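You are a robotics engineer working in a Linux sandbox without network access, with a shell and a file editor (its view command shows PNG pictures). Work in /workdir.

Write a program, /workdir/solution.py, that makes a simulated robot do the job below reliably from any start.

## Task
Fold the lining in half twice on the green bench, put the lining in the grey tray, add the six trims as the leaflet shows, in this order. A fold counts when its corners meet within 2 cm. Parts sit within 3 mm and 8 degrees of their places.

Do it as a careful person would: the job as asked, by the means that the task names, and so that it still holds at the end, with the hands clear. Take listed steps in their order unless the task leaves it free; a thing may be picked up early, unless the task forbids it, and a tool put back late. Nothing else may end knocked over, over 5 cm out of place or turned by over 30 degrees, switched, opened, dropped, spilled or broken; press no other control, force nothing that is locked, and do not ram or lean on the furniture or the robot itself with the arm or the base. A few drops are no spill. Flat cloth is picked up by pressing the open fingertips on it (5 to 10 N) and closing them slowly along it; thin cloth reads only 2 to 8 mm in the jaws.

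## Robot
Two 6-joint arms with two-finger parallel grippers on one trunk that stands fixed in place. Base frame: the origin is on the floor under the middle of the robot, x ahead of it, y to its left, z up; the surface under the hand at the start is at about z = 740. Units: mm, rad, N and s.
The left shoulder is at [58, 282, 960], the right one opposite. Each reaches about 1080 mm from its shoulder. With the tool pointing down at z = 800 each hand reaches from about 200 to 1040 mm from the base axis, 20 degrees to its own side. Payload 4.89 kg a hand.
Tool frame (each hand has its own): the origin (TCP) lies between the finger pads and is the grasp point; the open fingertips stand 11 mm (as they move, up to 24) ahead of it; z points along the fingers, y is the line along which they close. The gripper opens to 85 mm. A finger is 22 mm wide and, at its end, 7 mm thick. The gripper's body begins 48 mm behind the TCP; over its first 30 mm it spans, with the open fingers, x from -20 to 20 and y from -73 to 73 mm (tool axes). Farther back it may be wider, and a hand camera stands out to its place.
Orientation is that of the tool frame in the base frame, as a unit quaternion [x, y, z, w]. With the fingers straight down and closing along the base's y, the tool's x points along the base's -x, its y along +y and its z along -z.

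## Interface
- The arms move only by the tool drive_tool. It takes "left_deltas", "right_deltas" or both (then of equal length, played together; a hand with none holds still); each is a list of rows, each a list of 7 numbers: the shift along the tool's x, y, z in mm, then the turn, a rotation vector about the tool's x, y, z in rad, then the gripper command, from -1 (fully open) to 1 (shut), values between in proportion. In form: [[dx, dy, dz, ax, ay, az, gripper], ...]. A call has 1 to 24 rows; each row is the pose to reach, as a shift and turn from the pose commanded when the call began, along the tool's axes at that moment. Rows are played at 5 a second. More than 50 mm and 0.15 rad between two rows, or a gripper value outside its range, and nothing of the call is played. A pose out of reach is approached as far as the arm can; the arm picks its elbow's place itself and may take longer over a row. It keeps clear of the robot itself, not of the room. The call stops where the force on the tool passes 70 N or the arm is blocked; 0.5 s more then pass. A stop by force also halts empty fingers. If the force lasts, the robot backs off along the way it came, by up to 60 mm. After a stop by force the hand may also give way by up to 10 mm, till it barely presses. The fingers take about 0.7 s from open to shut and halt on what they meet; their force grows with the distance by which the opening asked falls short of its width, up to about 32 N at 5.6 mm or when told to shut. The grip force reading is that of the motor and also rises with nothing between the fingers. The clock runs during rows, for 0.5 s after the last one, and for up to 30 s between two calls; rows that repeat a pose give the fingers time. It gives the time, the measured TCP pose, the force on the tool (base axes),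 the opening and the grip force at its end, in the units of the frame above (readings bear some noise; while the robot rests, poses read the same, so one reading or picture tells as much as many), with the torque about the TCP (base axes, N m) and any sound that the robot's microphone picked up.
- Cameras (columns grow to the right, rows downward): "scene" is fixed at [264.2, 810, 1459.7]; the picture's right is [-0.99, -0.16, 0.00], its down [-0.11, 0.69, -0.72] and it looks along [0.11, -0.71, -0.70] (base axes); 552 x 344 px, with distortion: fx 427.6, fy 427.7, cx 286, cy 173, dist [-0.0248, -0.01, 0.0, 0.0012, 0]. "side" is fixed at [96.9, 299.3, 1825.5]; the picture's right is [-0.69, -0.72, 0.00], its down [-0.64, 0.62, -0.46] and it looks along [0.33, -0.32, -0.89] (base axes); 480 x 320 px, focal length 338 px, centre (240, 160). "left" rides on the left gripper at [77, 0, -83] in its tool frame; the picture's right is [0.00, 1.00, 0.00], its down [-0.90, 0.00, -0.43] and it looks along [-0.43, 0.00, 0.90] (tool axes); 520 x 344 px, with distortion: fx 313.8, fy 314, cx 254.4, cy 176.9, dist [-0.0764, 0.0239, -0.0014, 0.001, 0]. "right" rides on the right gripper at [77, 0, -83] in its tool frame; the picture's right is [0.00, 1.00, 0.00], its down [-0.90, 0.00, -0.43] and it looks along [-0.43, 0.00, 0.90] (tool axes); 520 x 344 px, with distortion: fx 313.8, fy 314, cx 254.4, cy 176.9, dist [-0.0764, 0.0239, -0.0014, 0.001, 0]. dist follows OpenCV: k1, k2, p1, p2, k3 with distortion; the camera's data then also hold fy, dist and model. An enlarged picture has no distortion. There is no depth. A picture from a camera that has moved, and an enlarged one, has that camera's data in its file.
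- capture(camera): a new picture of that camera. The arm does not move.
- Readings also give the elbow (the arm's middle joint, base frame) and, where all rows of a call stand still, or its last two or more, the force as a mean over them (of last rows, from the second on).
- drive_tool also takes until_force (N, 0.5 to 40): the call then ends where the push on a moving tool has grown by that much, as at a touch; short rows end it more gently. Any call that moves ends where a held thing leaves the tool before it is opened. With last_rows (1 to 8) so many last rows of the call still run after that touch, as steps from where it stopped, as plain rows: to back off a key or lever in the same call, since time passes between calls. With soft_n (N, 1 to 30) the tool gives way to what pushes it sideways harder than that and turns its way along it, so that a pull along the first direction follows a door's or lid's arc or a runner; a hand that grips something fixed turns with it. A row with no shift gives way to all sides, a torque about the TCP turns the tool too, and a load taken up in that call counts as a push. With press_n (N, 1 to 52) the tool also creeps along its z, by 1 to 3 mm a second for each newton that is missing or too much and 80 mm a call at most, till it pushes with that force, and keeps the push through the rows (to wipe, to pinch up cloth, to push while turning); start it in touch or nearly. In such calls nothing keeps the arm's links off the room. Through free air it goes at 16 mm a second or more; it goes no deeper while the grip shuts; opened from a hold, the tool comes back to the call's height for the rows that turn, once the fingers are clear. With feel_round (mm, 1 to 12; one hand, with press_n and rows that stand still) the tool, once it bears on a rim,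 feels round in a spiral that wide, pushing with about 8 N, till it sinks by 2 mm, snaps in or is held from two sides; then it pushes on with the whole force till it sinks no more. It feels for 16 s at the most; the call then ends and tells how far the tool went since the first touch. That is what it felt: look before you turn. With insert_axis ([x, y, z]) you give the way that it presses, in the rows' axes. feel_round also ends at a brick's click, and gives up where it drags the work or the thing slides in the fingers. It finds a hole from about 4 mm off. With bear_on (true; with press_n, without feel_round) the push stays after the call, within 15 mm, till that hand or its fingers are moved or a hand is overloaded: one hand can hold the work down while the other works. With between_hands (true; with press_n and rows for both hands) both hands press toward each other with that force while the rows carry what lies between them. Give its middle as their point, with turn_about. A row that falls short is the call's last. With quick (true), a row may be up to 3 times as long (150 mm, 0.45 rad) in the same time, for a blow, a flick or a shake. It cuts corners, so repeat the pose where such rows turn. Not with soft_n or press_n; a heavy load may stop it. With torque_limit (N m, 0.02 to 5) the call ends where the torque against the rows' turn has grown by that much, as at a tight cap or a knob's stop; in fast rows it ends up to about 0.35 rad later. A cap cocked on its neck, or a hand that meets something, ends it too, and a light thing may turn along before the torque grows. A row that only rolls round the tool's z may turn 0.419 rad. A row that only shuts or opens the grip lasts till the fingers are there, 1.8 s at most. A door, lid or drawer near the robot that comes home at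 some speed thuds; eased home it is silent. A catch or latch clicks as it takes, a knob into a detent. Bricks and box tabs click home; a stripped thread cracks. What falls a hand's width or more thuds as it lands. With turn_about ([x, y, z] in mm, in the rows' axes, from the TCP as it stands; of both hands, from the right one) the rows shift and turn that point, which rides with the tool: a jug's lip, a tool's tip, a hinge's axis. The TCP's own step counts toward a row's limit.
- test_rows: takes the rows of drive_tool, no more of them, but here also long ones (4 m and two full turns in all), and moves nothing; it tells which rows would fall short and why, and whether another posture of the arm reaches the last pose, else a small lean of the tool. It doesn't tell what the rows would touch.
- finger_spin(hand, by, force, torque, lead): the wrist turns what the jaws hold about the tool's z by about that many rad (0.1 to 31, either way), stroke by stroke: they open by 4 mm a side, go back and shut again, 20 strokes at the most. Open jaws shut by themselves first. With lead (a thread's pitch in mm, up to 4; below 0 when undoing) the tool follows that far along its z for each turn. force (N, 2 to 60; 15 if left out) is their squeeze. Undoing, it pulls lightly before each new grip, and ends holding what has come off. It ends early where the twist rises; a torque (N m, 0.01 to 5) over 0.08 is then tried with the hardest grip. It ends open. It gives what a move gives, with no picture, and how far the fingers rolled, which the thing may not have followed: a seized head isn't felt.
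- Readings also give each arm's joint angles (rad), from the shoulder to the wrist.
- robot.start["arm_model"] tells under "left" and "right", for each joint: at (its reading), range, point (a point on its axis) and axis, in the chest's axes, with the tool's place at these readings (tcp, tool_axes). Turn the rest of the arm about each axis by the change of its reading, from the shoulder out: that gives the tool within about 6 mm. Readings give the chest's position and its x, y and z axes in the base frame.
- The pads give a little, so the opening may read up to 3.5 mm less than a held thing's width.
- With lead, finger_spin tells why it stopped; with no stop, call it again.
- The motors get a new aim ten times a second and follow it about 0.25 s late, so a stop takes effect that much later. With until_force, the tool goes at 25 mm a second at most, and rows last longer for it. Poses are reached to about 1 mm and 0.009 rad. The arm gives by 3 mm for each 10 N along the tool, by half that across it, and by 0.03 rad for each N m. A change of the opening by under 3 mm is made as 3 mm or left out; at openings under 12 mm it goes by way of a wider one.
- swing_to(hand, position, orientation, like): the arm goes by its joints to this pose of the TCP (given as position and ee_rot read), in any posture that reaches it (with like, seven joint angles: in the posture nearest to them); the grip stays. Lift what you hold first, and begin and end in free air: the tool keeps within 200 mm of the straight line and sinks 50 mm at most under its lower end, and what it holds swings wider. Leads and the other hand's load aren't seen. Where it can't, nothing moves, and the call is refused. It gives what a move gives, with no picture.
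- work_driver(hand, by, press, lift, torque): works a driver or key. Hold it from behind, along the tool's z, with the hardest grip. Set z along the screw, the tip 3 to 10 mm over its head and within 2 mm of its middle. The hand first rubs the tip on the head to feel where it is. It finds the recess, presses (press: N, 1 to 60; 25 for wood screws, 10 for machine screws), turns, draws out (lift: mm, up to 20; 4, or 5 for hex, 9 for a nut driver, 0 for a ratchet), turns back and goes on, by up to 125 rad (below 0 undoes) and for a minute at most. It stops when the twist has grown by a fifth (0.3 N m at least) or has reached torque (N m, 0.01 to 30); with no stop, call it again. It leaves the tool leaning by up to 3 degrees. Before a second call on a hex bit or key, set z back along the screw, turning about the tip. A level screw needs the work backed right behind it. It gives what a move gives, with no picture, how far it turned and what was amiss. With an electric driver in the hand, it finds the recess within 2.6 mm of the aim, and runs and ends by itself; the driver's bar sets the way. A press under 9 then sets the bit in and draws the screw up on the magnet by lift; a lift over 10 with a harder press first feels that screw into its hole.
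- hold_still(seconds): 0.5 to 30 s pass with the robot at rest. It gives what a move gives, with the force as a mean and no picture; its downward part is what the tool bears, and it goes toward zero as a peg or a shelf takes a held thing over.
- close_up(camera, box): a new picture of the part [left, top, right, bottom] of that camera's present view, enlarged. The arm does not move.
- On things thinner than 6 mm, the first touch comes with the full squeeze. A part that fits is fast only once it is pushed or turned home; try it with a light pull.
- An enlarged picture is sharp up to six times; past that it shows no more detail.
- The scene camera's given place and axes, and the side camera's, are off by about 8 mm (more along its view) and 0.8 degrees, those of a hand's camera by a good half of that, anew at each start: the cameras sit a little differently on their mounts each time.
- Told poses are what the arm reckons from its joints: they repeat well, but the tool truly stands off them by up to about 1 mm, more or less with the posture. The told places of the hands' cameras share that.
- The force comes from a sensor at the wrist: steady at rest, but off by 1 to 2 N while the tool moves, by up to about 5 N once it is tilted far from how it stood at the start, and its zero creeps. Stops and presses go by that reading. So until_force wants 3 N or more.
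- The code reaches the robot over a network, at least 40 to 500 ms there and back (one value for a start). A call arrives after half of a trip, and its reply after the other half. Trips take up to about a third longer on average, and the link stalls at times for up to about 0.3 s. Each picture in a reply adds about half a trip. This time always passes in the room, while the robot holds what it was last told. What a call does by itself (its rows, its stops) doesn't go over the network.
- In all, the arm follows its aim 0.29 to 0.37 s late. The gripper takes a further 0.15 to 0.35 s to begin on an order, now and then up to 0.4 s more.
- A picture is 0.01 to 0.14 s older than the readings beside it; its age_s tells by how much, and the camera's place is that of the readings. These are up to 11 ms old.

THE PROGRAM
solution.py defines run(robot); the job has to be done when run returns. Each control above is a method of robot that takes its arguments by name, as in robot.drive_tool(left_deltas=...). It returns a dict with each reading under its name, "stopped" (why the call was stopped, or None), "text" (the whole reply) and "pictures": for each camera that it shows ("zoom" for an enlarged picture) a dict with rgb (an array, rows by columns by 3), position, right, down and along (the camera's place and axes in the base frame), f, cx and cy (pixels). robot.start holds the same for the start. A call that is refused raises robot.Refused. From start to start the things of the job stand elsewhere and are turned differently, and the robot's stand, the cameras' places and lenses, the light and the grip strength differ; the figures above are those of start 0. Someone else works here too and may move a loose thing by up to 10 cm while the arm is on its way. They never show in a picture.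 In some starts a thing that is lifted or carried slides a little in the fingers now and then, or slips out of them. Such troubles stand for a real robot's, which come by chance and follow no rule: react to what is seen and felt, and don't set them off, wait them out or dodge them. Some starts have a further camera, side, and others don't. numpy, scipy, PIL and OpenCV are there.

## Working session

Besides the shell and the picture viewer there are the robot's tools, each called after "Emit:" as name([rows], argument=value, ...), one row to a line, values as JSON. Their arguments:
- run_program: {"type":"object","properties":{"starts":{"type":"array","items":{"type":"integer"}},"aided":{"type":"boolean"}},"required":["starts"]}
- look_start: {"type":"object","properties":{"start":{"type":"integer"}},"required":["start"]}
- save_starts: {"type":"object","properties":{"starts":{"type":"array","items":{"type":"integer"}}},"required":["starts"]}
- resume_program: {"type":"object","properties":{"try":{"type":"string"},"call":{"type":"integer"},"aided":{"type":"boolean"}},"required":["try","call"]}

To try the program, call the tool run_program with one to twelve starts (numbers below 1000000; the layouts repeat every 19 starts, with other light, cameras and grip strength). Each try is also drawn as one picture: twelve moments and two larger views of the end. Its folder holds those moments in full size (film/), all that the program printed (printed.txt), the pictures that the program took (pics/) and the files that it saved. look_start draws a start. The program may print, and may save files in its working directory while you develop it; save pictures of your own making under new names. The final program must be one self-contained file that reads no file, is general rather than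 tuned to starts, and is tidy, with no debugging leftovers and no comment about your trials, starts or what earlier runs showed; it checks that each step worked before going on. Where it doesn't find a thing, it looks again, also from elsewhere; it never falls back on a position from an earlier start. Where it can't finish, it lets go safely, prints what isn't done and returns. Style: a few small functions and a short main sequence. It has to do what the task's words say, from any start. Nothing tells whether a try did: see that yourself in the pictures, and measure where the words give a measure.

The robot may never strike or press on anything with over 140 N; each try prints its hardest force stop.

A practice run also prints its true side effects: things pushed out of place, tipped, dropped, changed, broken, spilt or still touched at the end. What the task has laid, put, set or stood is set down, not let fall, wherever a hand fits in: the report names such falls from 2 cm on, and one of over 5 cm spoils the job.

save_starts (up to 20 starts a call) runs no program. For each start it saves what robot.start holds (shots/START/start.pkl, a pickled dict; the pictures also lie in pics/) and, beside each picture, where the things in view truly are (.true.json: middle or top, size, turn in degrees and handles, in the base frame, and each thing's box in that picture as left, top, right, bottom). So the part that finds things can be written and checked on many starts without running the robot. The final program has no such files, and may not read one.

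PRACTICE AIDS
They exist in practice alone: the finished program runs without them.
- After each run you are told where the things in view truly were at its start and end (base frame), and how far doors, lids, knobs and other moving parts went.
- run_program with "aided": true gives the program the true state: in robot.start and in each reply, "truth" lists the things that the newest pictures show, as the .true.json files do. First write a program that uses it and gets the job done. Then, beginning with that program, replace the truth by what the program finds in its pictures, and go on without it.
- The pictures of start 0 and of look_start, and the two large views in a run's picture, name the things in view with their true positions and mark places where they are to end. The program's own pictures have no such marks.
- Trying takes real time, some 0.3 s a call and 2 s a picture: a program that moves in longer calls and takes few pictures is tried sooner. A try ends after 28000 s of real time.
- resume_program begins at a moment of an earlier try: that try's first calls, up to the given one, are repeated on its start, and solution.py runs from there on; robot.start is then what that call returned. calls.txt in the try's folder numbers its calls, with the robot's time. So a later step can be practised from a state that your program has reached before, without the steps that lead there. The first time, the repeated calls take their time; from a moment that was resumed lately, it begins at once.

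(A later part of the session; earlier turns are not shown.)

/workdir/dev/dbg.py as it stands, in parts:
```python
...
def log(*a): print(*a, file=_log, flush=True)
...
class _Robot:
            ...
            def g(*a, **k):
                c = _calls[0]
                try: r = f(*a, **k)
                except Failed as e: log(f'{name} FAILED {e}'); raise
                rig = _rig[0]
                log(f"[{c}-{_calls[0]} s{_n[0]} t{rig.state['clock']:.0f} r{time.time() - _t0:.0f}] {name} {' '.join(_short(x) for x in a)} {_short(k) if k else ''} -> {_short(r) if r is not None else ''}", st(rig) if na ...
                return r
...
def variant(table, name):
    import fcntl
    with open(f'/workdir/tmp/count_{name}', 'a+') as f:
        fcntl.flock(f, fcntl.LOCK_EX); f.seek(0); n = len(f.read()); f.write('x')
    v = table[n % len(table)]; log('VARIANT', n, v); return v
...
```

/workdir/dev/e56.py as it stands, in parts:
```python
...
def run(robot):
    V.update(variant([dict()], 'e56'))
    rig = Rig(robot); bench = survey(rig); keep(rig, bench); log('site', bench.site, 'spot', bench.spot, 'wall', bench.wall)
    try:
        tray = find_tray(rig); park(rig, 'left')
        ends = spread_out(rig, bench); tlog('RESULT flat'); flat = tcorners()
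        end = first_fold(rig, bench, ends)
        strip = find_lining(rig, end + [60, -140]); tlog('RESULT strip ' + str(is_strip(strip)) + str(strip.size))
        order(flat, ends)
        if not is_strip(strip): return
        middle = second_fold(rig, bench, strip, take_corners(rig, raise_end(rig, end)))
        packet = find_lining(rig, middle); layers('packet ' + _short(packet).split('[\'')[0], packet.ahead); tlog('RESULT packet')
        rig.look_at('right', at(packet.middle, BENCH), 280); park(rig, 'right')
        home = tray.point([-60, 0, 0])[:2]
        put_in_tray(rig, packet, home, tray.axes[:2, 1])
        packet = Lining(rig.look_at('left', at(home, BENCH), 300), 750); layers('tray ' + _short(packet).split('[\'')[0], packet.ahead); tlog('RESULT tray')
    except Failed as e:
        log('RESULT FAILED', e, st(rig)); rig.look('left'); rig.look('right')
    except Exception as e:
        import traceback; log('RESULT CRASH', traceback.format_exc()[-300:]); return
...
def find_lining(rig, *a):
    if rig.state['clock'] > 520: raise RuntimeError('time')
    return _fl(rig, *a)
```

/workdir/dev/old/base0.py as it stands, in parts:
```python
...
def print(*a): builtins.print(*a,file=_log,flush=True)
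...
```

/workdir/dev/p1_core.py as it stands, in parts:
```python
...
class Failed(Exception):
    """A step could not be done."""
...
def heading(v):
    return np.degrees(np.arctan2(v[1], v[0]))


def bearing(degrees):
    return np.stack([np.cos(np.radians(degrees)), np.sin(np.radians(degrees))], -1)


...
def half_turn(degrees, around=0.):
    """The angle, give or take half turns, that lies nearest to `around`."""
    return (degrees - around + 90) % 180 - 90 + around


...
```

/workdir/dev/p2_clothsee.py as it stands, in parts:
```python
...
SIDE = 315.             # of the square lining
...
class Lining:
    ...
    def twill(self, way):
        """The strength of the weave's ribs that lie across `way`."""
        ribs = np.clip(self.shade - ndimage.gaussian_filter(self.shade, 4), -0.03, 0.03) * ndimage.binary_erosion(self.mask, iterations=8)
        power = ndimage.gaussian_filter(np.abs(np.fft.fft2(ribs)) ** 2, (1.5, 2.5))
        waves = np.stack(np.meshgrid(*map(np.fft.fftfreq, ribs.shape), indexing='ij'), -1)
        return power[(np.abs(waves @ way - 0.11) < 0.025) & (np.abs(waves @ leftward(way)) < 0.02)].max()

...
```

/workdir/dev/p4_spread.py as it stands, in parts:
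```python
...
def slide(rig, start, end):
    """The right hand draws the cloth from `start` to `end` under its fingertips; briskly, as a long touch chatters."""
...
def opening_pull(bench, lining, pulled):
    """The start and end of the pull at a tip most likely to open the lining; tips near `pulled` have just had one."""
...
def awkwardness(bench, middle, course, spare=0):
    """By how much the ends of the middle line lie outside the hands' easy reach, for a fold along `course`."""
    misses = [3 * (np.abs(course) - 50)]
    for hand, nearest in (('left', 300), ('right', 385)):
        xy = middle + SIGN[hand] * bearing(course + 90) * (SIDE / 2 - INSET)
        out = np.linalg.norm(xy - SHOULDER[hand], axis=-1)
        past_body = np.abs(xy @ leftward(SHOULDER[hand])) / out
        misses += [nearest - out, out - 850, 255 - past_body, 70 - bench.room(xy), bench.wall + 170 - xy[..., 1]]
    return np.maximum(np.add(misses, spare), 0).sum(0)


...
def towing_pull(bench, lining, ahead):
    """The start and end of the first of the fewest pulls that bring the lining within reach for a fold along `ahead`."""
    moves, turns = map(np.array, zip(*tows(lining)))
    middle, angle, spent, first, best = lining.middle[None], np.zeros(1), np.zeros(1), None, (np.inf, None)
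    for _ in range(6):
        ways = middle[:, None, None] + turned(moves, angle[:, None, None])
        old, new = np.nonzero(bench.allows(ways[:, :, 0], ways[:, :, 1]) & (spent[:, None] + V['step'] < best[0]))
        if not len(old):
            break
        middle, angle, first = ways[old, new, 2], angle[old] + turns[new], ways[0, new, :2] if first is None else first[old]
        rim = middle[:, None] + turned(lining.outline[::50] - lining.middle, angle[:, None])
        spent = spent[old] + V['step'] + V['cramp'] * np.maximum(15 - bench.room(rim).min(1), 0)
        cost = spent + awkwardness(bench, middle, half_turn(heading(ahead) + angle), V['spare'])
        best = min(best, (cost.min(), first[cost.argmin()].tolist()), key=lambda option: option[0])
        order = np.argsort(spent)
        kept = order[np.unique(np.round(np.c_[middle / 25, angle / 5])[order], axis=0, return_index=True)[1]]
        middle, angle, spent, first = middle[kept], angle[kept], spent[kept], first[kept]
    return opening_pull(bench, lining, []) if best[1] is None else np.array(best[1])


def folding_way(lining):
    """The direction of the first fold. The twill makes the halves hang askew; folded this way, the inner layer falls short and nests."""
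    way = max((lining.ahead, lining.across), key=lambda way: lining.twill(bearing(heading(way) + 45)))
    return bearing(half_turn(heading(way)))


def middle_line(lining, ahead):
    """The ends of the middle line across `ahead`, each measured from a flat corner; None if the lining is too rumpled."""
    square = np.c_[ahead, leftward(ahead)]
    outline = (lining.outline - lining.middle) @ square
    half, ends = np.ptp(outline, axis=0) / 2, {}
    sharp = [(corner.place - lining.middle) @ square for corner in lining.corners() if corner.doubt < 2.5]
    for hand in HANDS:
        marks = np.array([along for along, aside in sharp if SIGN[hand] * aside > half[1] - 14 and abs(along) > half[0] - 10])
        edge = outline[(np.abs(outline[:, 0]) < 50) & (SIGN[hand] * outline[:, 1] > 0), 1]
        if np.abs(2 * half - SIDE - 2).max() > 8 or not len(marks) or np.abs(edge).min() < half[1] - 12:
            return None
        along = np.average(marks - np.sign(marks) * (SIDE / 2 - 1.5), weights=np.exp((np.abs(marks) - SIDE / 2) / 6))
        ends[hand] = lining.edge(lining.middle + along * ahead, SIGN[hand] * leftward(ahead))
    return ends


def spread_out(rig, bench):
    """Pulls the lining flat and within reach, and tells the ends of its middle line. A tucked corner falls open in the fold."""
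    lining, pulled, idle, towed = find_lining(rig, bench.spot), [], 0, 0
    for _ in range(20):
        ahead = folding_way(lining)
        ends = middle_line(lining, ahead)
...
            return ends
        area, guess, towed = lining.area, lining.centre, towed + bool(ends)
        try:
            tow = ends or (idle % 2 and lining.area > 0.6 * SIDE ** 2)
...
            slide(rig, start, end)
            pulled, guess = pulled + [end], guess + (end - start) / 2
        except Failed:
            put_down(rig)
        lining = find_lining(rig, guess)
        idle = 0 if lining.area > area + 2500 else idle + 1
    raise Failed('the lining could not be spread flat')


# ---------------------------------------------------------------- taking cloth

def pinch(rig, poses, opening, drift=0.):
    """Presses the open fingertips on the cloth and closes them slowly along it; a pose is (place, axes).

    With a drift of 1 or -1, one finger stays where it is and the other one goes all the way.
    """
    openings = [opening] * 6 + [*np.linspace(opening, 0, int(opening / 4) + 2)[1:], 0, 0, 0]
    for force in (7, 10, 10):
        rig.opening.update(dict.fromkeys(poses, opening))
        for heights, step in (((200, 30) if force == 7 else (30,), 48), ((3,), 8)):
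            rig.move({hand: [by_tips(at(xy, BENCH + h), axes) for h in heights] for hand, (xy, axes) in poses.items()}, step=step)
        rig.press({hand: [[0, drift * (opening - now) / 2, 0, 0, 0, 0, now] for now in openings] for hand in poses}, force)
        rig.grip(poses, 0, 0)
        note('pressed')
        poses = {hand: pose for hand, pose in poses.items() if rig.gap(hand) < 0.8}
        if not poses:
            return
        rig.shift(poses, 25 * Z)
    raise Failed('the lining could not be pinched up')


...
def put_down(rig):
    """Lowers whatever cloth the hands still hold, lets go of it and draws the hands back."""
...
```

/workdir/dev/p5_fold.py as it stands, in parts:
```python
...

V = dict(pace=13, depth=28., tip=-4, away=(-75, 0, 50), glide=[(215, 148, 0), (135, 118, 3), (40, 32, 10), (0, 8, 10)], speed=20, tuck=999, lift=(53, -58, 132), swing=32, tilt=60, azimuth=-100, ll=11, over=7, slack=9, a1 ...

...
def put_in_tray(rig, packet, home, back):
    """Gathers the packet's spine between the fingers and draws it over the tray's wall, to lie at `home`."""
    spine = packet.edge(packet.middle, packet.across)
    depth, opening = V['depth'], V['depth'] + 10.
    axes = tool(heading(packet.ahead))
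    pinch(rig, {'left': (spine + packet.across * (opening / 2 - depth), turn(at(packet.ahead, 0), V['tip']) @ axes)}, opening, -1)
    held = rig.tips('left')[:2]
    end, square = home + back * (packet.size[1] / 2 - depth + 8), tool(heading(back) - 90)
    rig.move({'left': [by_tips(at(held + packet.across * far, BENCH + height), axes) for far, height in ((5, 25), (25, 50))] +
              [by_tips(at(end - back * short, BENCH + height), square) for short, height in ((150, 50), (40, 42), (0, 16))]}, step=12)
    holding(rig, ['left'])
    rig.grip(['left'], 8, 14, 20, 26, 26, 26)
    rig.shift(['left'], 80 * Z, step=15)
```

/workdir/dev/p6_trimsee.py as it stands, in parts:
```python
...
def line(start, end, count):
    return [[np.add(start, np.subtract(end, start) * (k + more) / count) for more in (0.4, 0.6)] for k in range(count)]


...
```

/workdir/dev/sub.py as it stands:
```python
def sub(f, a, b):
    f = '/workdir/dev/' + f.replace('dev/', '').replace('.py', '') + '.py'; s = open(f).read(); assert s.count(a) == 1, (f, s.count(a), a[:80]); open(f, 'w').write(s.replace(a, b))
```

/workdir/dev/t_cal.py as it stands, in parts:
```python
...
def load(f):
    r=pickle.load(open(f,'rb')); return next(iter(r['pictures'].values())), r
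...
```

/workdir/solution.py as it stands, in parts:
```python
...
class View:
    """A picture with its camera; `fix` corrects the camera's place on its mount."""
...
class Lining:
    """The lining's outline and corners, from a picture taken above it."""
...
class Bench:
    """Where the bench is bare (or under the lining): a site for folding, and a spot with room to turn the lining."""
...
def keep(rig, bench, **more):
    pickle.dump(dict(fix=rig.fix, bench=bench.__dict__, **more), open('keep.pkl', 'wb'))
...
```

```bash
cd /workdir; cat > tmp/pp.py <<'E'
import re,glob,numpy as np,sys
R=[]
for d in sorted(glob.glob('runs/0*_start*')):
    if int(d[5:8])<int(sys.argv[1]): continue
    try: t=open(d+'/log.txt').read()
    except: continue
    m=re.search(r'NOTE pressed l\[(.*?)\] F.*?g([\d.]+)/([\d.]+) r\[(.*?)\] F.*?g([\d.]+)/([\d.]+)',t)
    s=re.search(r'RESULT strip (\w+)',t)
    if m and float(m[5])<20:
        l=np.array(m[1].split(),float); r=np.array(m[4].split(),float)
        R.append((int(np.linalg.norm(r[:2]-[60,-420])),m[5],int(np.linalg.norm(l[:2]-[60,420])),m[2],s[1][0] if s else '-',d[5:].replace('start','')))
print(' | '.join(' '.join(map(str,r)) for r in sorted(R)))
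E
python3 tmp/pp.py 56
```

```text
267 0.0 391 85.1 T 064_478 | 268 7.6 391 85.1 - 057_397 | 285 0.0 391 85.1 - 064_486 | 303 1.9 831 1.9 T 076_519 | 306 3.2 391 85.2 - 061_467 | 310 0.0 857 1.9 F 076_520 | 314 2.1 811 2.1 T 076_511 | 315 2.0 837 2.0 T 076_522 | 318 2.0 727 2.0 T 057_385 | 319 0.0 815 2.0 T 076_507 | 327 2.0 392 85.1 T 057_384 | 334 0.0 821 2.0 T 076_509 | 334 1.9 391 85.2 T 064_485 | 347 1.5 391 85.2 - 061_465 | 348 2.0 831 2.0 T 057_387 | 369 1.9 856 1.9 T 057_386 | 376 2.0 821 2.0 F 057_396 | 389 2.1 828 2.1 T 057_394 | 407 0.0 856 2.0 - 061_462 | 409 8.8 392 85.2 - 061_459 | 417 1.9 709 1.9 T 057_391 | 422 2.0 851 2.0 T 064_482 | 424 2.0 848 2.0 T 064_481 | 447 1.9 838 1.9 T 057_381 | 448 1.9 587 1.9 T 065_505 | 452 2.1 764 2.1 T 065_501 | 457 2.0 839 2.0 T 064_475 | 473 2.0 704 2.0 T 065_494 | 478 1.9 842 1.9 T 061_466 | 478 2.0 770 2.0 T 065_498 | 478 2.0 777 2.0 T 061_458 | 480 1.9 697 1.9 T 065_502 | 485 2.1 786 2.1 T 065_500 | 491 2.0 717 2.0 T 065_496 | 498 1.9 774 1.9 T 065_495 | 505 2.1 704 2.1 T 057_392 | 506 2.0 774 2.0 T 065_503 | 507 2.0 640 2.0 T 064_477 | 507 2.1 670 2.1 T 064_484 | 517 2.0 803 2.0 T 065_497 | 528 1.9 670 1.9 T 064_480 | 539 2.0 844 2.0 T 064_479 | 542 2.0 617 2.0 T 061_461 | 542 2.4 854 2.0 T 065_499 | 548 2.1 811 2.1 T 057_395 | 553 2.0 669 2.0 T 061_457 | 556 2.0 737 2.0 T 076_510 | 557 2.1 687 2.1 F 064_483 | 558 2.0 785 2.0 T 064_476 | 560 1.9 727 1.9 T 065_504 | 565 2.0 687 2.0 T 057_398 | 568 1.9 745 1.9 T 076_512 | 570 2.0 859 6.4 T 061_464 | 600 2.5 789 2.5 T 076_508 | 602 2.0 787 2.0 T 076_516 | 608 1.9 829 2.4 T 076_513
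```

```bash
cd /workdir; cat > tmp/ed.py <<'E'
from sub import sub
s = open('dev/p4_spread.py').read()
a, b = s.index('def folding_way'), s.index('def middle_line')
s = s[:a] + '''def folding_ways(lining):
    """The directions for the first fold, the better one first: there the twill makes the inner layer fall short, so that it nests."""
    ways = sorted((lining.ahead, lining.across), key=lambda way: -lining.twill(bearing(heading(way) + 45)))
    return [bearing(half_turn(heading(way))) for way in ways]


''' + s[b:]
a, b = s.index('def spread_out'), s.index('# ---------------------------------------------------------------- taking cloth')
s = s[:a] + '''def spread_out(rig, bench):
    """Pulls the lining flat and within reach, and tells the ends of its middle line. A tucked corner falls open in the fold."""
    lining, pulled, idle, towed = find_lining(rig, bench.spot), [], 0, 0
    for _ in range(26):
        ways = folding_ways(lining)
        ahead = ways[idle > 4 and not middle_line(lining, ways[0]) and bool(middle_line(lining, ways[1]))]
        ends = middle_line(lining, ahead)
        if ends and awkwardness(bench, lining.middle, heading(ahead)) <= 3 * towed:
            return ends
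        area, guess, towed = lining.area, lining.centre, towed + bool(ends)
        try:
            tow = ends or (idle % 2 and lining.area > 0.6 * SIDE ** 2)
            start, end = towing_pull(bench, lining, ahead) if tow else opening_pull(bench, lining, pulled[-2:])
            slide(rig, start, end)
            pulled, guess = pulled + [end], guess + (end - start) / 2
        except Failed:
            put_down(rig)
        lining = find_lining(rig, guess)
        idle = 0 if lining.area > area + 2500 else idle + (not ends)
    raise Failed('the lining could not be spread flat')


''' + s[b:]
s = s.replace("('right', 385)", "('right', 380)").replace("V['step']", "12").replace("V['cramp']", "2").replace("V['spare']", "15")
s = s.replace("def pinch(rig, poses, opening, drift=0.):", "def pinch(rig, poses, opening, drift=0., first=7):").replace("for force in (7, 10, 10):", "for force in (first, 10.5, 10.5):").replace("if force == 7 else", "if force == first else")
open('dev/p4_spread.py','w').write(s)
sub('p5_fold', "@ axes)}, opening, -1)", "@ axes)}, opening, -1, V['force'])")
sub('p5_fold', "packet.size[1] / 2 - depth + 8)", "packet.size[1] / 2 - depth + 18)")
sub('p5_fold', "lift=(53, -58, 132)", "lift=(68, -58, 134), force=7")
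s = open('dev/e56.py').read()
s = s.replace("variant([dict()], 'e56')", "variant([dict(depth=45., tip=-3), dict(depth=52., tip=-3), dict(depth=39., tip=-3), dict(depth=45., tip=-3, force=14)], 'e57')").replace("> 520", "> 640")
open('dev/e57.py','w').write(s + "CAP[0] = 520\n")
E
PYTHONPATH=dev python3 tmp/ed.py; dev/mk e57; cat dev/check.py | head -30; cat tmp/cl.py
```

```text
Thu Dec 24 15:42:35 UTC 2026
checked 1527 lines DUPLICATES {'find_lining'}
import dis, builtins, types, sys, os, ast
os.chdir('/workdir/tmp'); src = open('/workdir/solution.py').read(); code = compile(src, 'solution.py', 'exec'); g = {'__name__': 'x'}; exec(code, g)
def walk(c):
    for i in dis.get_instructions(c):
        if i.opname == 'LOAD_GLOBAL' and i.argval not in g and not hasattr(builtins, i.argval): print('UNDEFINED', i.argval, 'in', c.co_name)
    for k in c.co_consts:
        if isinstance(k, types.CodeType): walk(k)
walk(code)
names = [n.name for n in ast.parse(src).body if isinstance(n, (ast.FunctionDef, ast.ClassDef))]
print('checked', len(src.split('\n')), 'lines', 'DUPLICATES', {n for n in names if names.count(n) > 1})
import re,glob,sys,numpy as np,ast
def arr(l,pre=''): return np.array(ast.literal_eval(re.search(pre+r'(\[\[.*?\]\])',l).group(1)),float)
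def vec(s): return np.array([float(x) for x in s.replace(',',' ').split()])
def f2(v): return '('+','.join(str(int(round(x))) for x in v)+')'
for f in sorted(glob.glob(f'runs/{sys.argv[1]}_*/log.txt')):
    L=open(f).read().split('\n'); last=lambda key:[l for l in L if key in l][-1]
    acts=''.join('o' if '] opening_pull' in l else 't' if '] towing_pull' in l else 'X' if 'its limit' in l else 'F' if '] first_fold' in l else 'r' if '] raise_end' in l else 'S' if '] second_fold' in l else 'T' if '] put_in_tray' in l else '!' if 'FAILED' in l else '' for l in L)
    var=[l for l in L if l.startswith('VARIANT')]
    print(f[14:-8],re.sub("[{}':]",'',var[0].split(' ',2)[2]) if var else '',acts,'t',re.findall(r' t(\d+) r',' '.join(L))[-1],end=' ')
    try:
        ol=last('ORDER'); o=ast.literal_eval(re.search(r'\[.*\]',ol)[0]); print('h',ol.split()[-1],end=' ')
        s=last('RESULT strip'); c=arr(s)[o]
        print(re.search(r'strip (\w)',s)[1],'L',f2((c[2]-c[3])[:2]),'R',f2((c[1]-c[0])[:2]),end=' ')
        cl=last('NOTE corner'); c2=arr(cl,'TRUE ')[o]; d=c2[2]-c2[3]
        print('up',f2([d@v for v in ([.84,-.05,.54],[.2,-.9,-.4],[.51,.4,-.76])]),end=' ')
        h=[vec(a) for a in re.findall(r'array\(\[(.*?)\]\)',last('NOTE held'))]; tl=last('NOTE tail'); ins=vec(re.findall(r'\[([-\d. ]+)\]',tl.split('TRUE')[0])[1])
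        print('ins',f2(ins),'true',*[f2(-a[[0,2]]) for a in h],end=' ')
        for tag in ('packet','tray'):
            l=last('LAY '+tag); m=re.search(r'size\[(.*?)\] fill \S+ rot (\S+) +(\(.*= \d+)',l); print('|',f2(vec(m[1])),'r'+m[2],m[3],end=' ')
            if tag=='packet': print('g',re.search(r' g([\d.]+)',[l for l in L if '] pinch' in l][-1])[1],end=' ')
    except Exception as ex: pass
    print(*[l[7:70] for l in L if l.startswith(('RESULT FAILED','RESULT CRASH'))])
```

```bash
cd /workdir; grep -n "\.reached\|lengths(\|folding_way(" solution.py; cat > tmp/t6.py <<'E'
import pickle,glob,time,os
os.chdir('/workdir/tmp')
for f in ('p1_core','p2_clothsee','p3_survey','p4_spread'): exec(open(f'/workdir/dev/{f}.py').read())
d='/workdir/runs/076_start506'
def view(n):
    k=pickle.load(open(glob.glob(f'{d}/s{n:03d}_?.pkl')[0],'rb')); return View(next(iter(k['r']['pictures'].values())),k['fix'])
b=Bench.__new__(Bench); b.__dict__.update(pickle.load(open(d+'/keep.pkl','rb'))['bench']); b.scopes=pickle.load(open('rm2.pkl','rb'))[506]
for n in (21,22,23,27,36):
    L=Lining(view(n)); t=time.time(); w=folding_ways(L)
    print(n,opening_pull(b,L,[]).round().tolist(),[(round(heading(x)),bool(middle_line(L,x))) for x in w], towing_pull(b,L,w[0]).round().tolist() if n>22 else '',time.time()-t)
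E
python3 tmp/t6.py
```

```text
21 [[435.0, -436.0], [425.0, -226.0]] [(60, False), (-30, False)]  0.16529178619384766
22 [[532.0, -443.0], [637.0, -536.0]] [(-63, False), (27, False)]  0.17260050773620605
23 [[363.0, -514.0], [336.0, -589.0]] [(-87, False), (3, False)] [[634.0, -534.0], [752.0, -553.0]] 1.2455191612243652
27 [[521.0, -335.0], [556.0, -275.0]] [(-86, False), (4, False)] [[341.0, -614.0], [350.0, -698.0]] 2.224097728729248
36 [[576.0, -366.0], [639.0, -334.0]] [(83, False), (-7, True)] [[447.0, -348.0], [485.0, -183.0]] 1.567246675491333
```

Emit:
run_program(starts=[532,533,535,536,538,539,540,541,544,546,549,550], aided=true)

```text
start 532: the program ran to its end; ended at 469 s after 220 calls; force stops 0; side effects: none; picture: runs/077_start532/film.png
truly, at the start (base frame, mm): lining middle [407.0, -355.0, 753.0], its own corners [[380.0, -401.0, 741.0], [317.0, -346.0, 741.0], [361.0, -203.0, 741.0], [522.0, -417.0, 741.0]], 38% lying open; green bench top [620.0, 125.0, 740.0], turned 90.0 degrees; grey tray top [360.0, 170.0, 746.0], turned -90.0 degrees; small webbing roll middle [540.0, 433.0, 761.0], turned -9.0 degrees; small thread cone middle [466.0, 446.0, 788.0], turned -84.0 degrees; zip tape roll middle [418.0, 368.0, 764.0], turned -84.0 degrees; wound bobbin middle [406.0, 421.0, 755.0], turned 35.0 degrees; wound bobbin middle [357.0, 361.0, 755.0], turned -50.0 degrees; strap buckle middle [247.0, 392.0, 755.0], turned 75.0 degrees; tray leaflet middle [690.0, -10.0, 873.0], turned -90.0 degrees; trims board middle [400.0, 401.0, 747.0], turned -84.0 degrees; grey tray middle [420.0, 170.0, 774.0], turned -90.0 degrees
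truly, at the end (base frame, mm): lining middle [363.0, 169.0, 749.0], its own corners [[452.0, 122.0, 747.0], [426.0, 85.0, 749.0], [432.0, 84.0, 747.0], [427.0, 87.0, 747.0]], 27% lying open; green bench top [620.0, 125.0, 740.0], turned 90.0 degrees; grey tray top [360.0, 170.0, 746.0], turned -90.0 degrees; small webbing roll middle [540.0, 433.0, 761.0], turned -9.0 degrees; small thread cone middle [466.0, 446.0, 788.0], turned -84.0 degrees; zip tape roll middle [418.0, 368.0, 764.0], turned -84.0 degrees; wound bobbin middle [406.0, 421.0, 755.0], turned 35.0 degrees; wound bobbin middle [357.0, 361.0, 755.0], turned -50.0 degrees; strap buckle middle [247.0, 392.0, 755.0], turned 75.0 degrees; grey tray middle [420.0, 170.0, 774.0], turned -90.0 degrees; trims board middle [400.0, 401.0, 747.0], turned -84.0 degrees; tray leaflet middle [690.0, -10.0, 873.0], turned -90.0 degrees

start 533: the program ran to its end; ended at 312 s after 178 calls; force stops 0; side effects: none; picture: runs/077_start533/film.png
truly, at the start (base frame, mm): lining middle [535.0, -412.0, 753.0], its own corners [[492.0, -449.0, 741.0], [447.0, -378.0, 741.0], [543.0, -260.0, 741.0], [618.0, -510.0, 741.0]], 39% lying open; green bench top [670.0, 75.0, 740.0], turned 90.0 degrees; grey tray top [410.0, 120.0, 746.0], turned -90.0 degrees; small webbing roll middle [586.0, 300.0, 761.0], turned -94.0 degrees; small thread cone middle [585.0, 474.0, 759.0], turned 177.0 degrees; zip tape roll middle [476.0, 308.0, 764.0], turned -94.0 degrees; wound bobbin middle [457.0, 366.0, 755.0], turned 154.0 degrees; wound bobbin middle [401.0, 367.0, 755.0], turned 131.0 degrees; strap buckle middle [313.0, 346.0, 757.0], turned -23.0 degrees; grey tray middle [470.0, 120.0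, 774.0], turned -90.0 degrees; tray leaflet middle [740.0, -60.0, 873.0], turned -90.0 degrees; trims board middle [464.0, 344.0, 747.0], turned -94.0 degrees
truly, at the end (base frame, mm): lining middle [444.0, -145.0, 743.0], its own corners [[519.0, -214.0, 743.0], [518.0, -219.0, 743.0], [522.0, -219.0, 742.0], [514.0, -218.0, 741.0]], 26% lying open; green bench top [670.0, 75.0, 740.0], turned 90.0 degrees; grey tray top [410.0, 120.0, 746.0], turned -90.0 degrees; small webbing roll middle [586.0, 300.0, 761.0], turned -94.0 degrees; small thread cone middle [585.0, 474.0, 759.0], turned 177.0 degrees; zip tape roll middle [476.0, 308.0, 764.0], turned -94.0 degrees; wound bobbin middle [457.0, 366.0, 755.0], turned 154.0 degrees; wound bobbin middle [401.0, 367.0, 755.0], turned 131.0 degrees; strap buckle middle [313.0, 346.0, 757.0], turned -23.0 degrees; grey tray middle [470.0, 120.0, 774.0], turned -90.0 degrees; tray leaflet middle [740.0, -60.0, 873.0], turned -90.0 degrees; trims board middle [464.0, 344.0, 747.0], turned -94.0 degrees

start 535: the program ran to its end; ended at 344 s after 192 calls; force stops 0; side effects: none; picture: runs/077_start535/film.png
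truly, at the start (base frame, mm): lining middle [524.0, -470.0, 755.0], its own corners [[510.0, -512.0, 741.0], [435.0, -485.0, 744.0], [473.0, -320.0, 741.0], [630.0, -528.0, 741.0]], 36% lying open; green bench top [720.0, 25.0, 740.0], turned 90.0 degrees; grey tray top [460.0, 70.0, 746.0], turned -90.0 degrees; small webbing roll middle [608.0, 373.0, 760.0], turned -4.0 degrees; small thread cone middle [434.0, 339.0, 788.0], turned 68.0 degrees; zip tape roll middle [547.0, 258.0, 764.0], turned -88.0 degrees; wound bobbin middle [497.0, 314.0, 755.0], turned 154.0 degrees; wound bobbin middle [479.0, 265.0, 755.0], turned -88.0 degrees; strap buckle middle [360.0, 263.0, 753.0], turned -165.0 degrees; trims board middle [531.0, 292.0, 747.0], turned -88.0 degrees; grey tray middle [520.0, 70.0, 774.0], turned -90.0 degrees; tray leaflet middle [790.0, -110.0, 873.0], turned -90.0 degrees; roll of pouch cloth middle [954.0, -500.0, 782.0], turned -180.0 degrees
truly, at the end (base frame, mm): lining middle [469.0, 69.0, 749.0], its own corners [[550.0, 12.0, 748.0], [542.0, -8.0, 748.0], [548.0, -7.0, 748.0], [544.0, -4.0, 747.0]], 25% lying open; green bench top [720.0, 25.0, 740.0], turned 90.0 degrees; grey tray top [460.0, 70.0, 746.0], turned -90.0 degrees; small webbing roll middle [608.0, 373.0, 760.0], turned -4.0 degrees; small thread cone middle [434.0, 339.0, 788.0], turned 68.0 degrees; zip tape roll middle [547.0, 258.0, 764.0], turned -88.0 degrees; wound bobbin middle [497.0, 314.0, 755.0], turned 154.0 degrees; wound bobbin middle [479.0, 265.0, 755.0], turned -88.0 degrees; strap buckle middle [360.0, 263.0, 753.0], turned -165.0 degrees; grey tray middle [520.0, 70.0, 774.0], turned -90.0 degrees; trims board middle [531.0, 292.0, 747.0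], turned -88.0 degrees; tray leaflet middle [790.0, -110.0, 873.0], turned -90.0 degrees

start 536: the program ran to its end; ended at 456 s after 238 calls; force stops 2, the hardest at 70 N; side effects: none; picture: runs/077_start536/film.png
truly, at the start (base frame, mm): lining middle [366.0, -433.0, 759.0], its own corners [[320.0, -468.0, 741.0], [298.0, -389.0, 747.0], [323.0, -369.0, 760.0], [451.0, -514.0, 741.0]], 27% lying open; green bench top [620.0, 125.0, 740.0], turned 90.0 degrees; grey tray top [360.0, 170.0, 746.0], turned -90.0 degrees; small webbing roll middle [543.0, 357.0, 761.0], turned 56.0 degrees; small thread cone middle [482.0, 448.0, 788.0], turned -81.0 degrees; zip tape roll middle [435.0, 351.0, 764.0], turned 38.0 degrees; wound bobbin middle [394.0, 424.0, 755.0], turned -47.0 degrees; wound bobbin middle [351.0, 334.0, 755.0], turned 75.0 degrees; strap buckle middle [274.0, 421.0, 759.0], turned -33.0 degrees; grey tray middle [420.0, 170.0, 774.0], turned -90.0 degrees; trims board middle [396.0, 383.0, 747.0], turned -91.0 degrees; tray leaflet middle [691.0, -38.0, 873.0], turned -90.0 degrees; roll of pouch cloth middle [854.0, -400.0, 782.0], turned -180.0 degrees
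truly, at the end (base frame, mm): lining middle [402.0, -132.0, 742.0], its own corners [[491.0, -191.0, 741.0], [492.0, -186.0, 741.0], [486.0, -192.0, 743.0], [483.0, -192.0, 742.0]], 27% lying open; green bench top [620.0, 125.0, 740.0], turned 90.0 degrees; grey tray top [360.0, 170.0, 746.0], turned -90.0 degrees; small webbing roll middle [543.0, 357.0, 761.0], turned 56.0 degrees; small thread cone middle [482.0, 448.0, 788.0], turned -81.0 degrees; zip tape roll middle [435.0, 351.0, 764.0], turned 38.0 degrees; wound bobbin middle [394.0, 424.0, 755.0], turned -47.0 degrees; wound bobbin middle [351.0, 334.0, 755.0], turned 75.0 degrees; strap buckle middle [274.0, 421.0, 759.0], turned -33.0 degrees; grey tray middle [420.0, 170.0, 774.0], turned -90.0 degrees; tray leaflet middle [691.0, -38.0, 873.0], turned -90.0 degrees

start 538: the program ran to its end; ended at 265 s after 169 calls; force stops 1, the hardest at 70 N; side effects: none; picture: runs/077_start538/film.png
truly, at the start (base frame, mm): lining middle [458.0, -534.0, 754.0], its own corners [[429.0, -572.0, 741.0], [367.0, -522.0, 742.0], [404.0, -438.0, 749.0], [570.0, -592.0, 741.0]], 33% lying open; green bench top [620.0, 25.0, 740.0], turned 90.0 degrees; grey tray top [360.0, 70.0, 746.0], turned -90.0 degrees; small webbing roll middle [564.0, 312.0, 761.0], turned 98.0 degrees; small thread cone middle [442.0, 431.0, 759.0], turned -173.0 degrees; zip tape roll middle [418.0, 240.0, 764.0], turned -80.0 degrees; wound bobbin middle [317.0, 251.0, 755.0], turned -170.0 degrees; wound bobbin middle [321.0, 328.0, 755.0], turned 23.0 degrees; strap buckle middle [245.0, 306.0, 752.0], turned -90.0 degrees; tray leaflet middle [690.0, -110.0, 873.0], turned -90.0 degrees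; grey tray middle [420.0, 70.0, 774.0], turned -90.0 degrees; trims board middle [415.0, 290.0, 747.0], turned -90.0 degrees
truly, at the end (base frame, mm): lining middle [488.0, -562.0, 741.0], its own corners [[472.0, -782.0, 741.0], [265.0, -545.0, 741.0], [505.0, -340.0, 741.0], [708.0, -579.0, 741.0]], 99% lying open; green bench top [620.0, 25.0, 740.0], turned 90.0 degrees; grey tray top [360.0, 70.0, 746.0], turned -90.0 degrees; small webbing roll middle [564.0, 312.0, 761.0], turned 98.0 degrees; small thread cone middle [442.0, 431.0, 759.0], turned -173.0 degrees; zip tape roll middle [418.0, 240.0, 764.0], turned -80.0 degrees; wound bobbin middle [317.0, 251.0, 755.0], turned -170.0 degrees; wound bobbin middle [321.0, 328.0, 755.0], turned 23.0 degrees; strap buckle middle [245.0, 306.0, 752.0], turned -90.0 degrees; trims board middle [415.0, 290.0, 747.0], turned -90.0 degrees

start 539: the program ran to its end; ended at 371 s after 212 calls; force stops 0; side effects: none; picture: runs/077_start539/film.png
truly, at the start (base frame, mm): lining middle [359.0, -552.0, 758.0], its own corners [[320.0, -564.0, 741.0], [282.0, -499.0, 750.0], [344.0, -476.0, 791.0], [409.0, -661.0, 741.0]], 29% lying open; green bench top [620.0, 25.0, 740.0], turned 90.0 degrees; grey tray top [360.0, 70.0, 746.0], turned -90.0 degrees; small webbing roll middle [563.0, 351.0, 761.0], turned -111.0 degrees; small thread cone middle [469.0, 332.0, 788.0], turned -87.0 degrees; zip tape roll middle [418.0, 257.0, 764.0], turned -87.0 degrees; wound bobbin middle [400.0, 317.0, 755.0], turned -38.0 degrees; wound bobbin middle [350.0, 264.0, 755.0], turned -87.0 degrees; strap buckle middle [271.0, 353.0, 755.0], turned 64.0 degrees; roll of pouch cloth middle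 [854.0, -500.0, 782.0], turned -180.0 degrees; tray leaflet middle [690.0, -110.0, 873.0], turned -90.0 degrees; grey tray middle [420.0, 70.0, 774.0], turned -90.0 degrees; roll of pouch cloth middle [969.0, -510.0, 790.0], turned -180.0 degrees; trims board middle [401.0, 291.0, 747.0], turned -87.0 degrees
truly, at the end (base frame, mm): lining middle [366.0, 76.0, 749.0], its own corners [[445.0, 1.0, 748.0], [443.0, 1.0, 747.0], [451.0, 21.0, 748.0], [440.0, 3.0, 749.0]], 26% lying open; green bench top [620.0, 25.0, 740.0], turned 90.0 degrees; grey tray top [360.0, 70.0, 746.0], turned -90.0 degrees; small webbing roll middle [563.0, 351.0, 761.0], turned -111.0 degrees; small thread cone middle [469.0, 332.0, 788.0], turned -87.0 degrees; zip tape roll middle [418.0, 257.0, 764.0], turned -87.0 degrees; wound bobbin middle [400.0, 317.0, 755.0], turned -38.0 degrees; wound bobbin middle [350.0, 264.0, 755.0], turned -87.0 degrees; strap buckle middle [271.0, 353.0, 755.0], turned 64.0 degrees; grey tray middle [420.0, 70.0, 774.0], turned -90.0 degrees; trims board middle [401.0, 291.0, 747.0], turned -87.0 degrees; tray leaflet middle [690.0, -110.0, 873.0], turned -90.0 degrees

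start 540: the program ran to its end; ended at 396 s after 224 calls; force stops 0; side effects: none; picture: runs/077_start540/film.png
truly, at the start (base frame, mm): lining middle [442.0, -526.0, 756.0], its own corners [[398.0, -546.0, 741.0], [368.0, -473.0, 748.0], [443.0, -446.0, 747.0], [493.0, -634.0, 741.0]], 32% lying open; green bench top [670.0, 75.0, 740.0], turned 90.0 degrees; small webbing roll middle [634.0, 401.0, 759.0], turned -174.0 degrees; small thread cone middle [489.0, 402.0, 788.0], turned -18.0 degrees; zip tape roll middle [480.0, 305.0, 764.0], turned -90.0 degrees; wound bobbin middle [418.0, 344.0, 755.0], turned 171.0 degrees; wound bobbin middle [373.0, 383.0, 755.0], turned -103.0 degrees; strap buckle middle [565.0, 313.0, 755.0], turned 3.0 degrees; grey tray middle [470.0, 120.0, 774.0], turned -90.0 degrees; trims board middle [465.0, 340.0, 747.0], turned -90.0 degrees; roll of pouch cloth middle [904.0, -450.0, 782.0], turned -180.0 degrees; tray leaflet middle [740.0, -60.0, 873.0], turned -90.0 degrees; roll of pouch cloth middle [1019.0, -460.0, 790.0], turned -180.0 degrees
truly, at the end (base frame, mm): lining middle [402.0, 115.0, 750.0], its own corners [[470.0, 33.0, 748.0], [470.0, 31.0, 747.0], [489.0, 64.0, 747.0], [459.0, 29.0, 749.0]], 27% lying open; grey tray top [410.0, 120.0, 746.0], turned -90.0 degrees; small webbing roll middle [634.0, 401.0, 759.0], turned -174.0 degrees; small thread cone middle [489.0, 402.0, 788.0], turned -18.0 degrees; zip tape roll middle [480.0, 305.0, 764.0], turned -90.0 degrees; wound bobbin middle [418.0, 344.0, 755.0], turned 171.0 degrees; wound bobbin middle [373.0, 383.0, 755.0], turned -103.0 degrees; strap buckle middle [565.0, 313.0, 755.0], turned 3.0 degrees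; grey tray middle [470.0, 120.0, 774.0], turned -90.0 degrees; trims board middle [465.0, 340.0, 747.0], turned -90.0 degrees; tray leaflet middle [740.0, -60.0, 873.0], turned -90.0 degrees

start 541: the program ran to its end; ended at 398 s after 207 calls; force stops 0; side effects: none; picture: runs/077_start541/film.png
truly, at the start (base frame, mm): lining middle [388.0, -389.0, 755.0], its own corners [[360.0, -418.0, 741.0], [299.0, -371.0, 745.0], [355.0, -286.0, 741.0], [481.0, -476.0, 741.0]], 32% lying open; green bench top [620.0, 175.0, 740.0], turned 90.0 degrees; grey tray top [360.0, 220.0, 746.0], turned -90.0 degrees; small webbing roll middle [570.0, 451.0, 761.0], turned 163.0 degrees; small thread cone middle [461.0, 476.0, 788.0], turned -113.0 degrees; zip tape roll middle [417.0, 391.0, 764.0], turned -4.0 degrees; wound bobbin middle [399.0, 465.0, 755.0], turned 105.0 degrees; wound bobbin middle [362.0, 415.0, 755.0], turned -90.0 degrees; strap buckle middle [279.0, 424.0, 759.0], turned 163.0 degrees; tray leaflet middle [690.0, 40.0, 873.0], turned -90.0 degrees; trims board middle [415.0, 440.0, 747.0], turned -90.0 degrees; grey tray middle [420.0, 220.0, 774.0], turned -90.0 degrees
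truly, at the end (base frame, mm): lining middle [368.0, 220.0, 749.0], its own corners [[448.0, 149.0, 748.0], [450.0, 148.0, 747.0], [454.0, 168.0, 748.0], [443.0, 149.0, 749.0]], 26% lying open; green bench top [620.0, 175.0, 740.0], turned 90.0 degrees; grey tray top [360.0, 220.0, 746.0], turned -90.0 degrees; small webbing roll middle [570.0, 451.0, 761.0], turned 163.0 degrees; small thread cone middle [461.0, 476.0, 788.0], turned -113.0 degrees; zip tape roll middle [417.0, 391.0, 764.0], turned -4.0 degrees; wound bobbin middle [399.0, 465.0, 755.0], turned 105.0 degrees; wound bobbin middle [362.0, 415.0, 755.0], turned -90.0 degrees; strap buckle middle [279.0, 424.0, 759.0], turned 163.0 degrees; grey tray middle [420.0, 220.0, 774.0], turned -90.0 degrees; trims board middle [415.0, 440.0, 747.0], turned -90.0 degrees; tray leaflet middle [690.0, 40.0, 873.0], turned -90.0 degrees

start 544: the program ran to its end; ended at 444 s after 253 calls; force stops 1, the hardest at 70 N; side effects: none; picture: runs/077_start544/film.png
truly, at the start (base frame, mm): lining middle [437.0, -505.0, 757.0], its own corners [[404.0, -528.0, 741.0], [350.0, -473.0, 741.0], [394.0, -463.0, 773.0], [513.0, -596.0, 741.0]], 28% lying open; green bench top [670.0, 75.0, 740.0], turned 90.0 degrees; grey tray top [410.0, 120.0, 746.0], turned -90.0 degrees; small webbing roll middle [490.0, 392.0, 761.0], turned 176.0 degrees; small thread cone middle [588.0, 473.0, 759.0], turned -164.0 degrees; zip tape roll middle [501.0, 302.0, 764.0], turned 120.0 degrees; wound bobbin middle [412.0, 380.0, 755.0], turned -90.0 degrees; wound bobbin middle [409.0, 332.0, 755.0], turned 83.0 degrees; strap buckle middle [327.0, 366.0, 759.0], turned 7.0 degrees; grey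 tray middle [470.0, 120.0, 774.0], turned -90.0 degrees; tray leaflet middle [740.0, -60.0, 873.0], turned -90.0 degrees; trims board middle [465.0, 340.0, 747.0], turned -90.0 degrees
truly, at the end (base frame, mm): lining middle [405.0, 123.0, 751.0], its own corners [[468.0, 31.0, 747.0], [475.0, 54.0, 750.0], [467.0, 41.0, 748.0], [468.0, 42.0, 748.0]], 25% lying open; green bench top [670.0, 75.0, 740.0], turned 90.0 degrees; grey tray top [410.0, 120.0, 746.0], turned -90.0 degrees; small webbing roll middle [490.0, 392.0, 761.0], turned 176.0 degrees; small thread cone middle [588.0, 473.0, 759.0], turned -164.0 degrees; zip tape roll middle [501.0, 302.0, 764.0], turned 120.0 degrees; wound bobbin middle [412.0, 380.0, 755.0], turned -90.0 degrees; wound bobbin middle [409.0, 332.0, 755.0], turned 83.0 degrees; strap buckle middle [327.0, 366.0, 759.0], turned 7.0 degrees; grey tray middle [470.0, 120.0, 774.0], turned -90.0 degrees; trims board middle [465.0, 340.0, 747.0], turned -90.0 degrees; tray leaflet middle [740.0, -60.0, 873.0], turned -90.0 degrees

start 546: the program ran to its end; ended at 432 s after 234 calls; force stops 0; side effects: none; picture: runs/077_start546/film.png
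truly, at the start (base frame, mm): lining middle [443.0, -378.0, 754.0], its own corners [[403.0, -411.0, 740.0], [352.0, -354.0, 741.0], [453.0, -216.0, 741.0], [525.0, -474.0, 741.0]], 38% lying open; green bench top [620.0, 125.0, 740.0], turned 90.0 degrees; grey tray top [360.0, 170.0, 746.0], turned -90.0 degrees; small webbing roll middle [523.0, 372.0, 761.0], turned 145.0 degrees; small thread cone middle [513.0, 456.0, 788.0], turned -179.0 degrees; zip tape roll middle [428.0, 389.0, 764.0], turned -166.0 degrees; wound bobbin middle [362.0, 430.0, 755.0], turned -90.0 degrees; wound bobbin middle [359.0, 326.0, 755.0], turned -111.0 degrees; strap buckle middle [305.0, 436.0, 758.0], turned -111.0 degrees; tray leaflet middle [690.0, -10.0, 873.0], turned -90.0 degrees; grey tray middle [420.0, 170.0, 774.0], turned -90.0 degrees; roll of pouch cloth middle [854.0, -400.0, 782.0], turned -180.0 degrees; trims board middle [415.0, 390.0, 747.0], turned -90.0 degrees; roll of pouch cloth middle [969.0, -410.0, 790.0], turned -180.0 degrees
truly, at the end (base frame, mm): lining middle [369.0, 168.0, 749.0], its own corners [[449.0, 94.0, 748.0], [450.0, 94.0, 747.0], [451.0, 111.0, 749.0], [439.0, 94.0, 749.0]], 26% lying open; grey tray top [360.0, 170.0, 746.0], turned -90.0 degrees; small webbing roll middle [523.0, 372.0, 761.0], turned 145.0 degrees; small thread cone middle [513.0, 456.0, 788.0], turned -179.0 degrees; zip tape roll middle [428.0, 389.0, 764.0], turned -166.0 degrees; wound bobbin middle [362.0, 430.0, 755.0], turned -90.0 degrees; wound bobbin middle [359.0, 326.0, 755.0], turned -111.0 degrees; strap buckle middle [305.0, 436.0, 758.0], turned -111.0 degrees; grey tray middle [420.0, 170.0, 774.0], turned -90.0 degrees; trims board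 middle [415.0, 390.0, 747.0], turned -90.0 degrees; tray leaflet middle [690.0, -10.0, 873.0], turned -90.0 degrees

start 549: the program ran to its end; ended at 622 s after 303 calls; force stops 0; side effects: none; picture: runs/077_start549/film.png
truly, at the start (base frame, mm): lining middle [485.0, -383.0, 756.0], its own corners [[445.0, -404.0, 741.0], [433.0, -383.0, 754.0], [452.0, -308.0, 743.0], [557.0, -458.0, 741.0]], 26% lying open; green bench top [620.0, 125.0, 740.0], turned 90.0 degrees; grey tray top [360.0, 170.0, 746.0], turned -90.0 degrees; small webbing roll middle [543.0, 357.0, 761.0], turned -89.0 degrees; small thread cone middle [447.0, 481.0, 784.0], turned -148.0 degrees; zip tape roll middle [425.0, 341.0, 764.0], turned -79.0 degrees; wound bobbin middle [363.0, 428.0, 755.0], turned -89.0 degrees; wound bobbin middle [364.0, 363.0, 755.0], turned -89.0 degrees; strap buckle middle [275.0, 368.0, 758.0], turned 126.0 degrees; tray leaflet middle [692.0, -66.0, 873.0], turned -90.0 degrees; roll of pouch cloth middle [854.0, -400.0, 782.0], turned -180.0 degrees; trims board middle [417.0, 389.0, 747.0], turned -89.0 degrees; grey tray middle [420.0, 170.0, 774.0], turned -90.0 degrees
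truly, at the end (base frame, mm): lining middle [356.0, 175.0, 749.0], its own corners [[424.0, 103.0, 749.0], [408.0, 94.0, 749.0], [427.0, 87.0, 747.0], [423.0, 87.0, 747.0]], 26% lying open; green bench top [620.0, 125.0, 740.0], turned 90.0 degrees; grey tray top [360.0, 170.0, 746.0], turned -90.0 degrees; small webbing roll middle [543.0, 357.0, 761.0], turned -89.0 degrees; small thread cone middle [447.0, 481.0, 784.0], turned -148.0 degrees; zip tape roll middle [425.0, 341.0, 764.0], turned -79.0 degrees; wound bobbin middle [363.0, 428.0, 755.0], turned -89.0 degrees; wound bobbin middle [364.0, 363.0, 755.0], turned -89.0 degrees; strap buckle middle [275.0, 368.0, 758.0], turned 126.0 degrees; grey tray middle [420.0, 170.0, 774.0], turned -90.0 degrees; trims board middle [417.0, 389.0, 747.0], turned -89.0 degrees; tray leaflet middle [692.0, -66.0, 873.0], turned -90.0 degrees

start 550: the program ran to its end; ended at 293 s after 160 calls; force stops 0; side effects: none; picture: runs/077_start550/film.png
truly, at the start (base frame, mm): lining middle [455.0, -415.0, 754.0], its own corners [[419.0, -426.0, 741.0], [384.0, -369.0, 742.0], [472.0, -260.0, 741.0], [524.0, -518.0, 741.0]], 36% lying open; green bench top [670.0, 75.0, 740.0], turned 90.0 degrees; grey tray top [410.0, 120.0, 746.0], turned -90.0 degrees; small webbing roll middle [580.0, 369.0, 761.0], turned -60.0 degrees; small thread cone middle [481.0, 385.0, 788.0], turned 36.0 degrees; zip tape roll middle [480.0, 293.0, 764.0], turned -135.0 degrees; wound bobbin middle [412.0, 380.0, 755.0], turned -90.0 degrees; wound bobbin middle [382.0, 281.0, 755.0], turned -16.0 degrees; strap buckle middle [348.0, 382.0, 758.0], turned 25.0 degrees; tray leaflet middle [740.0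, -60.0, 873.0], turned -90.0 degrees; grey tray middle [470.0, 120.0, 774.0], turned -90.0 degrees; trims board middle [465.0, 340.0, 747.0], turned -90.0 degrees; roll of pouch cloth middle [904.0, -450.0, 782.0], turned -180.0 degrees
truly, at the end (base frame, mm): lining middle [496.0, -398.0, 741.0], its own corners [[273.0, -411.0, 741.0], [485.0, -179.0, 741.0], [720.0, -385.0, 741.0], [509.0, -613.0, 741.0]], 98% lying open; green bench top [670.0, 75.0, 740.0], turned 90.0 degrees; grey tray top [410.0, 120.0, 746.0], turned -90.0 degrees; small webbing roll middle [580.0, 369.0, 761.0], turned -60.0 degrees; small thread cone middle [481.0, 385.0, 788.0], turned 36.0 degrees; zip tape roll middle [480.0, 293.0, 764.0], turned -135.0 degrees; wound bobbin middle [412.0, 380.0, 755.0], turned -90.0 degrees; wound bobbin middle [382.0, 281.0, 755.0], turned -16.0 degrees; strap buckle middle [348.0, 382.0, 758.0], turned 25.0 degrees; trims board middle [465.0, 340.0, 747.0], turned -90.0 degrees; grey tray middle [470.0, 120.0, 774.0], turned -90.0 degrees
```

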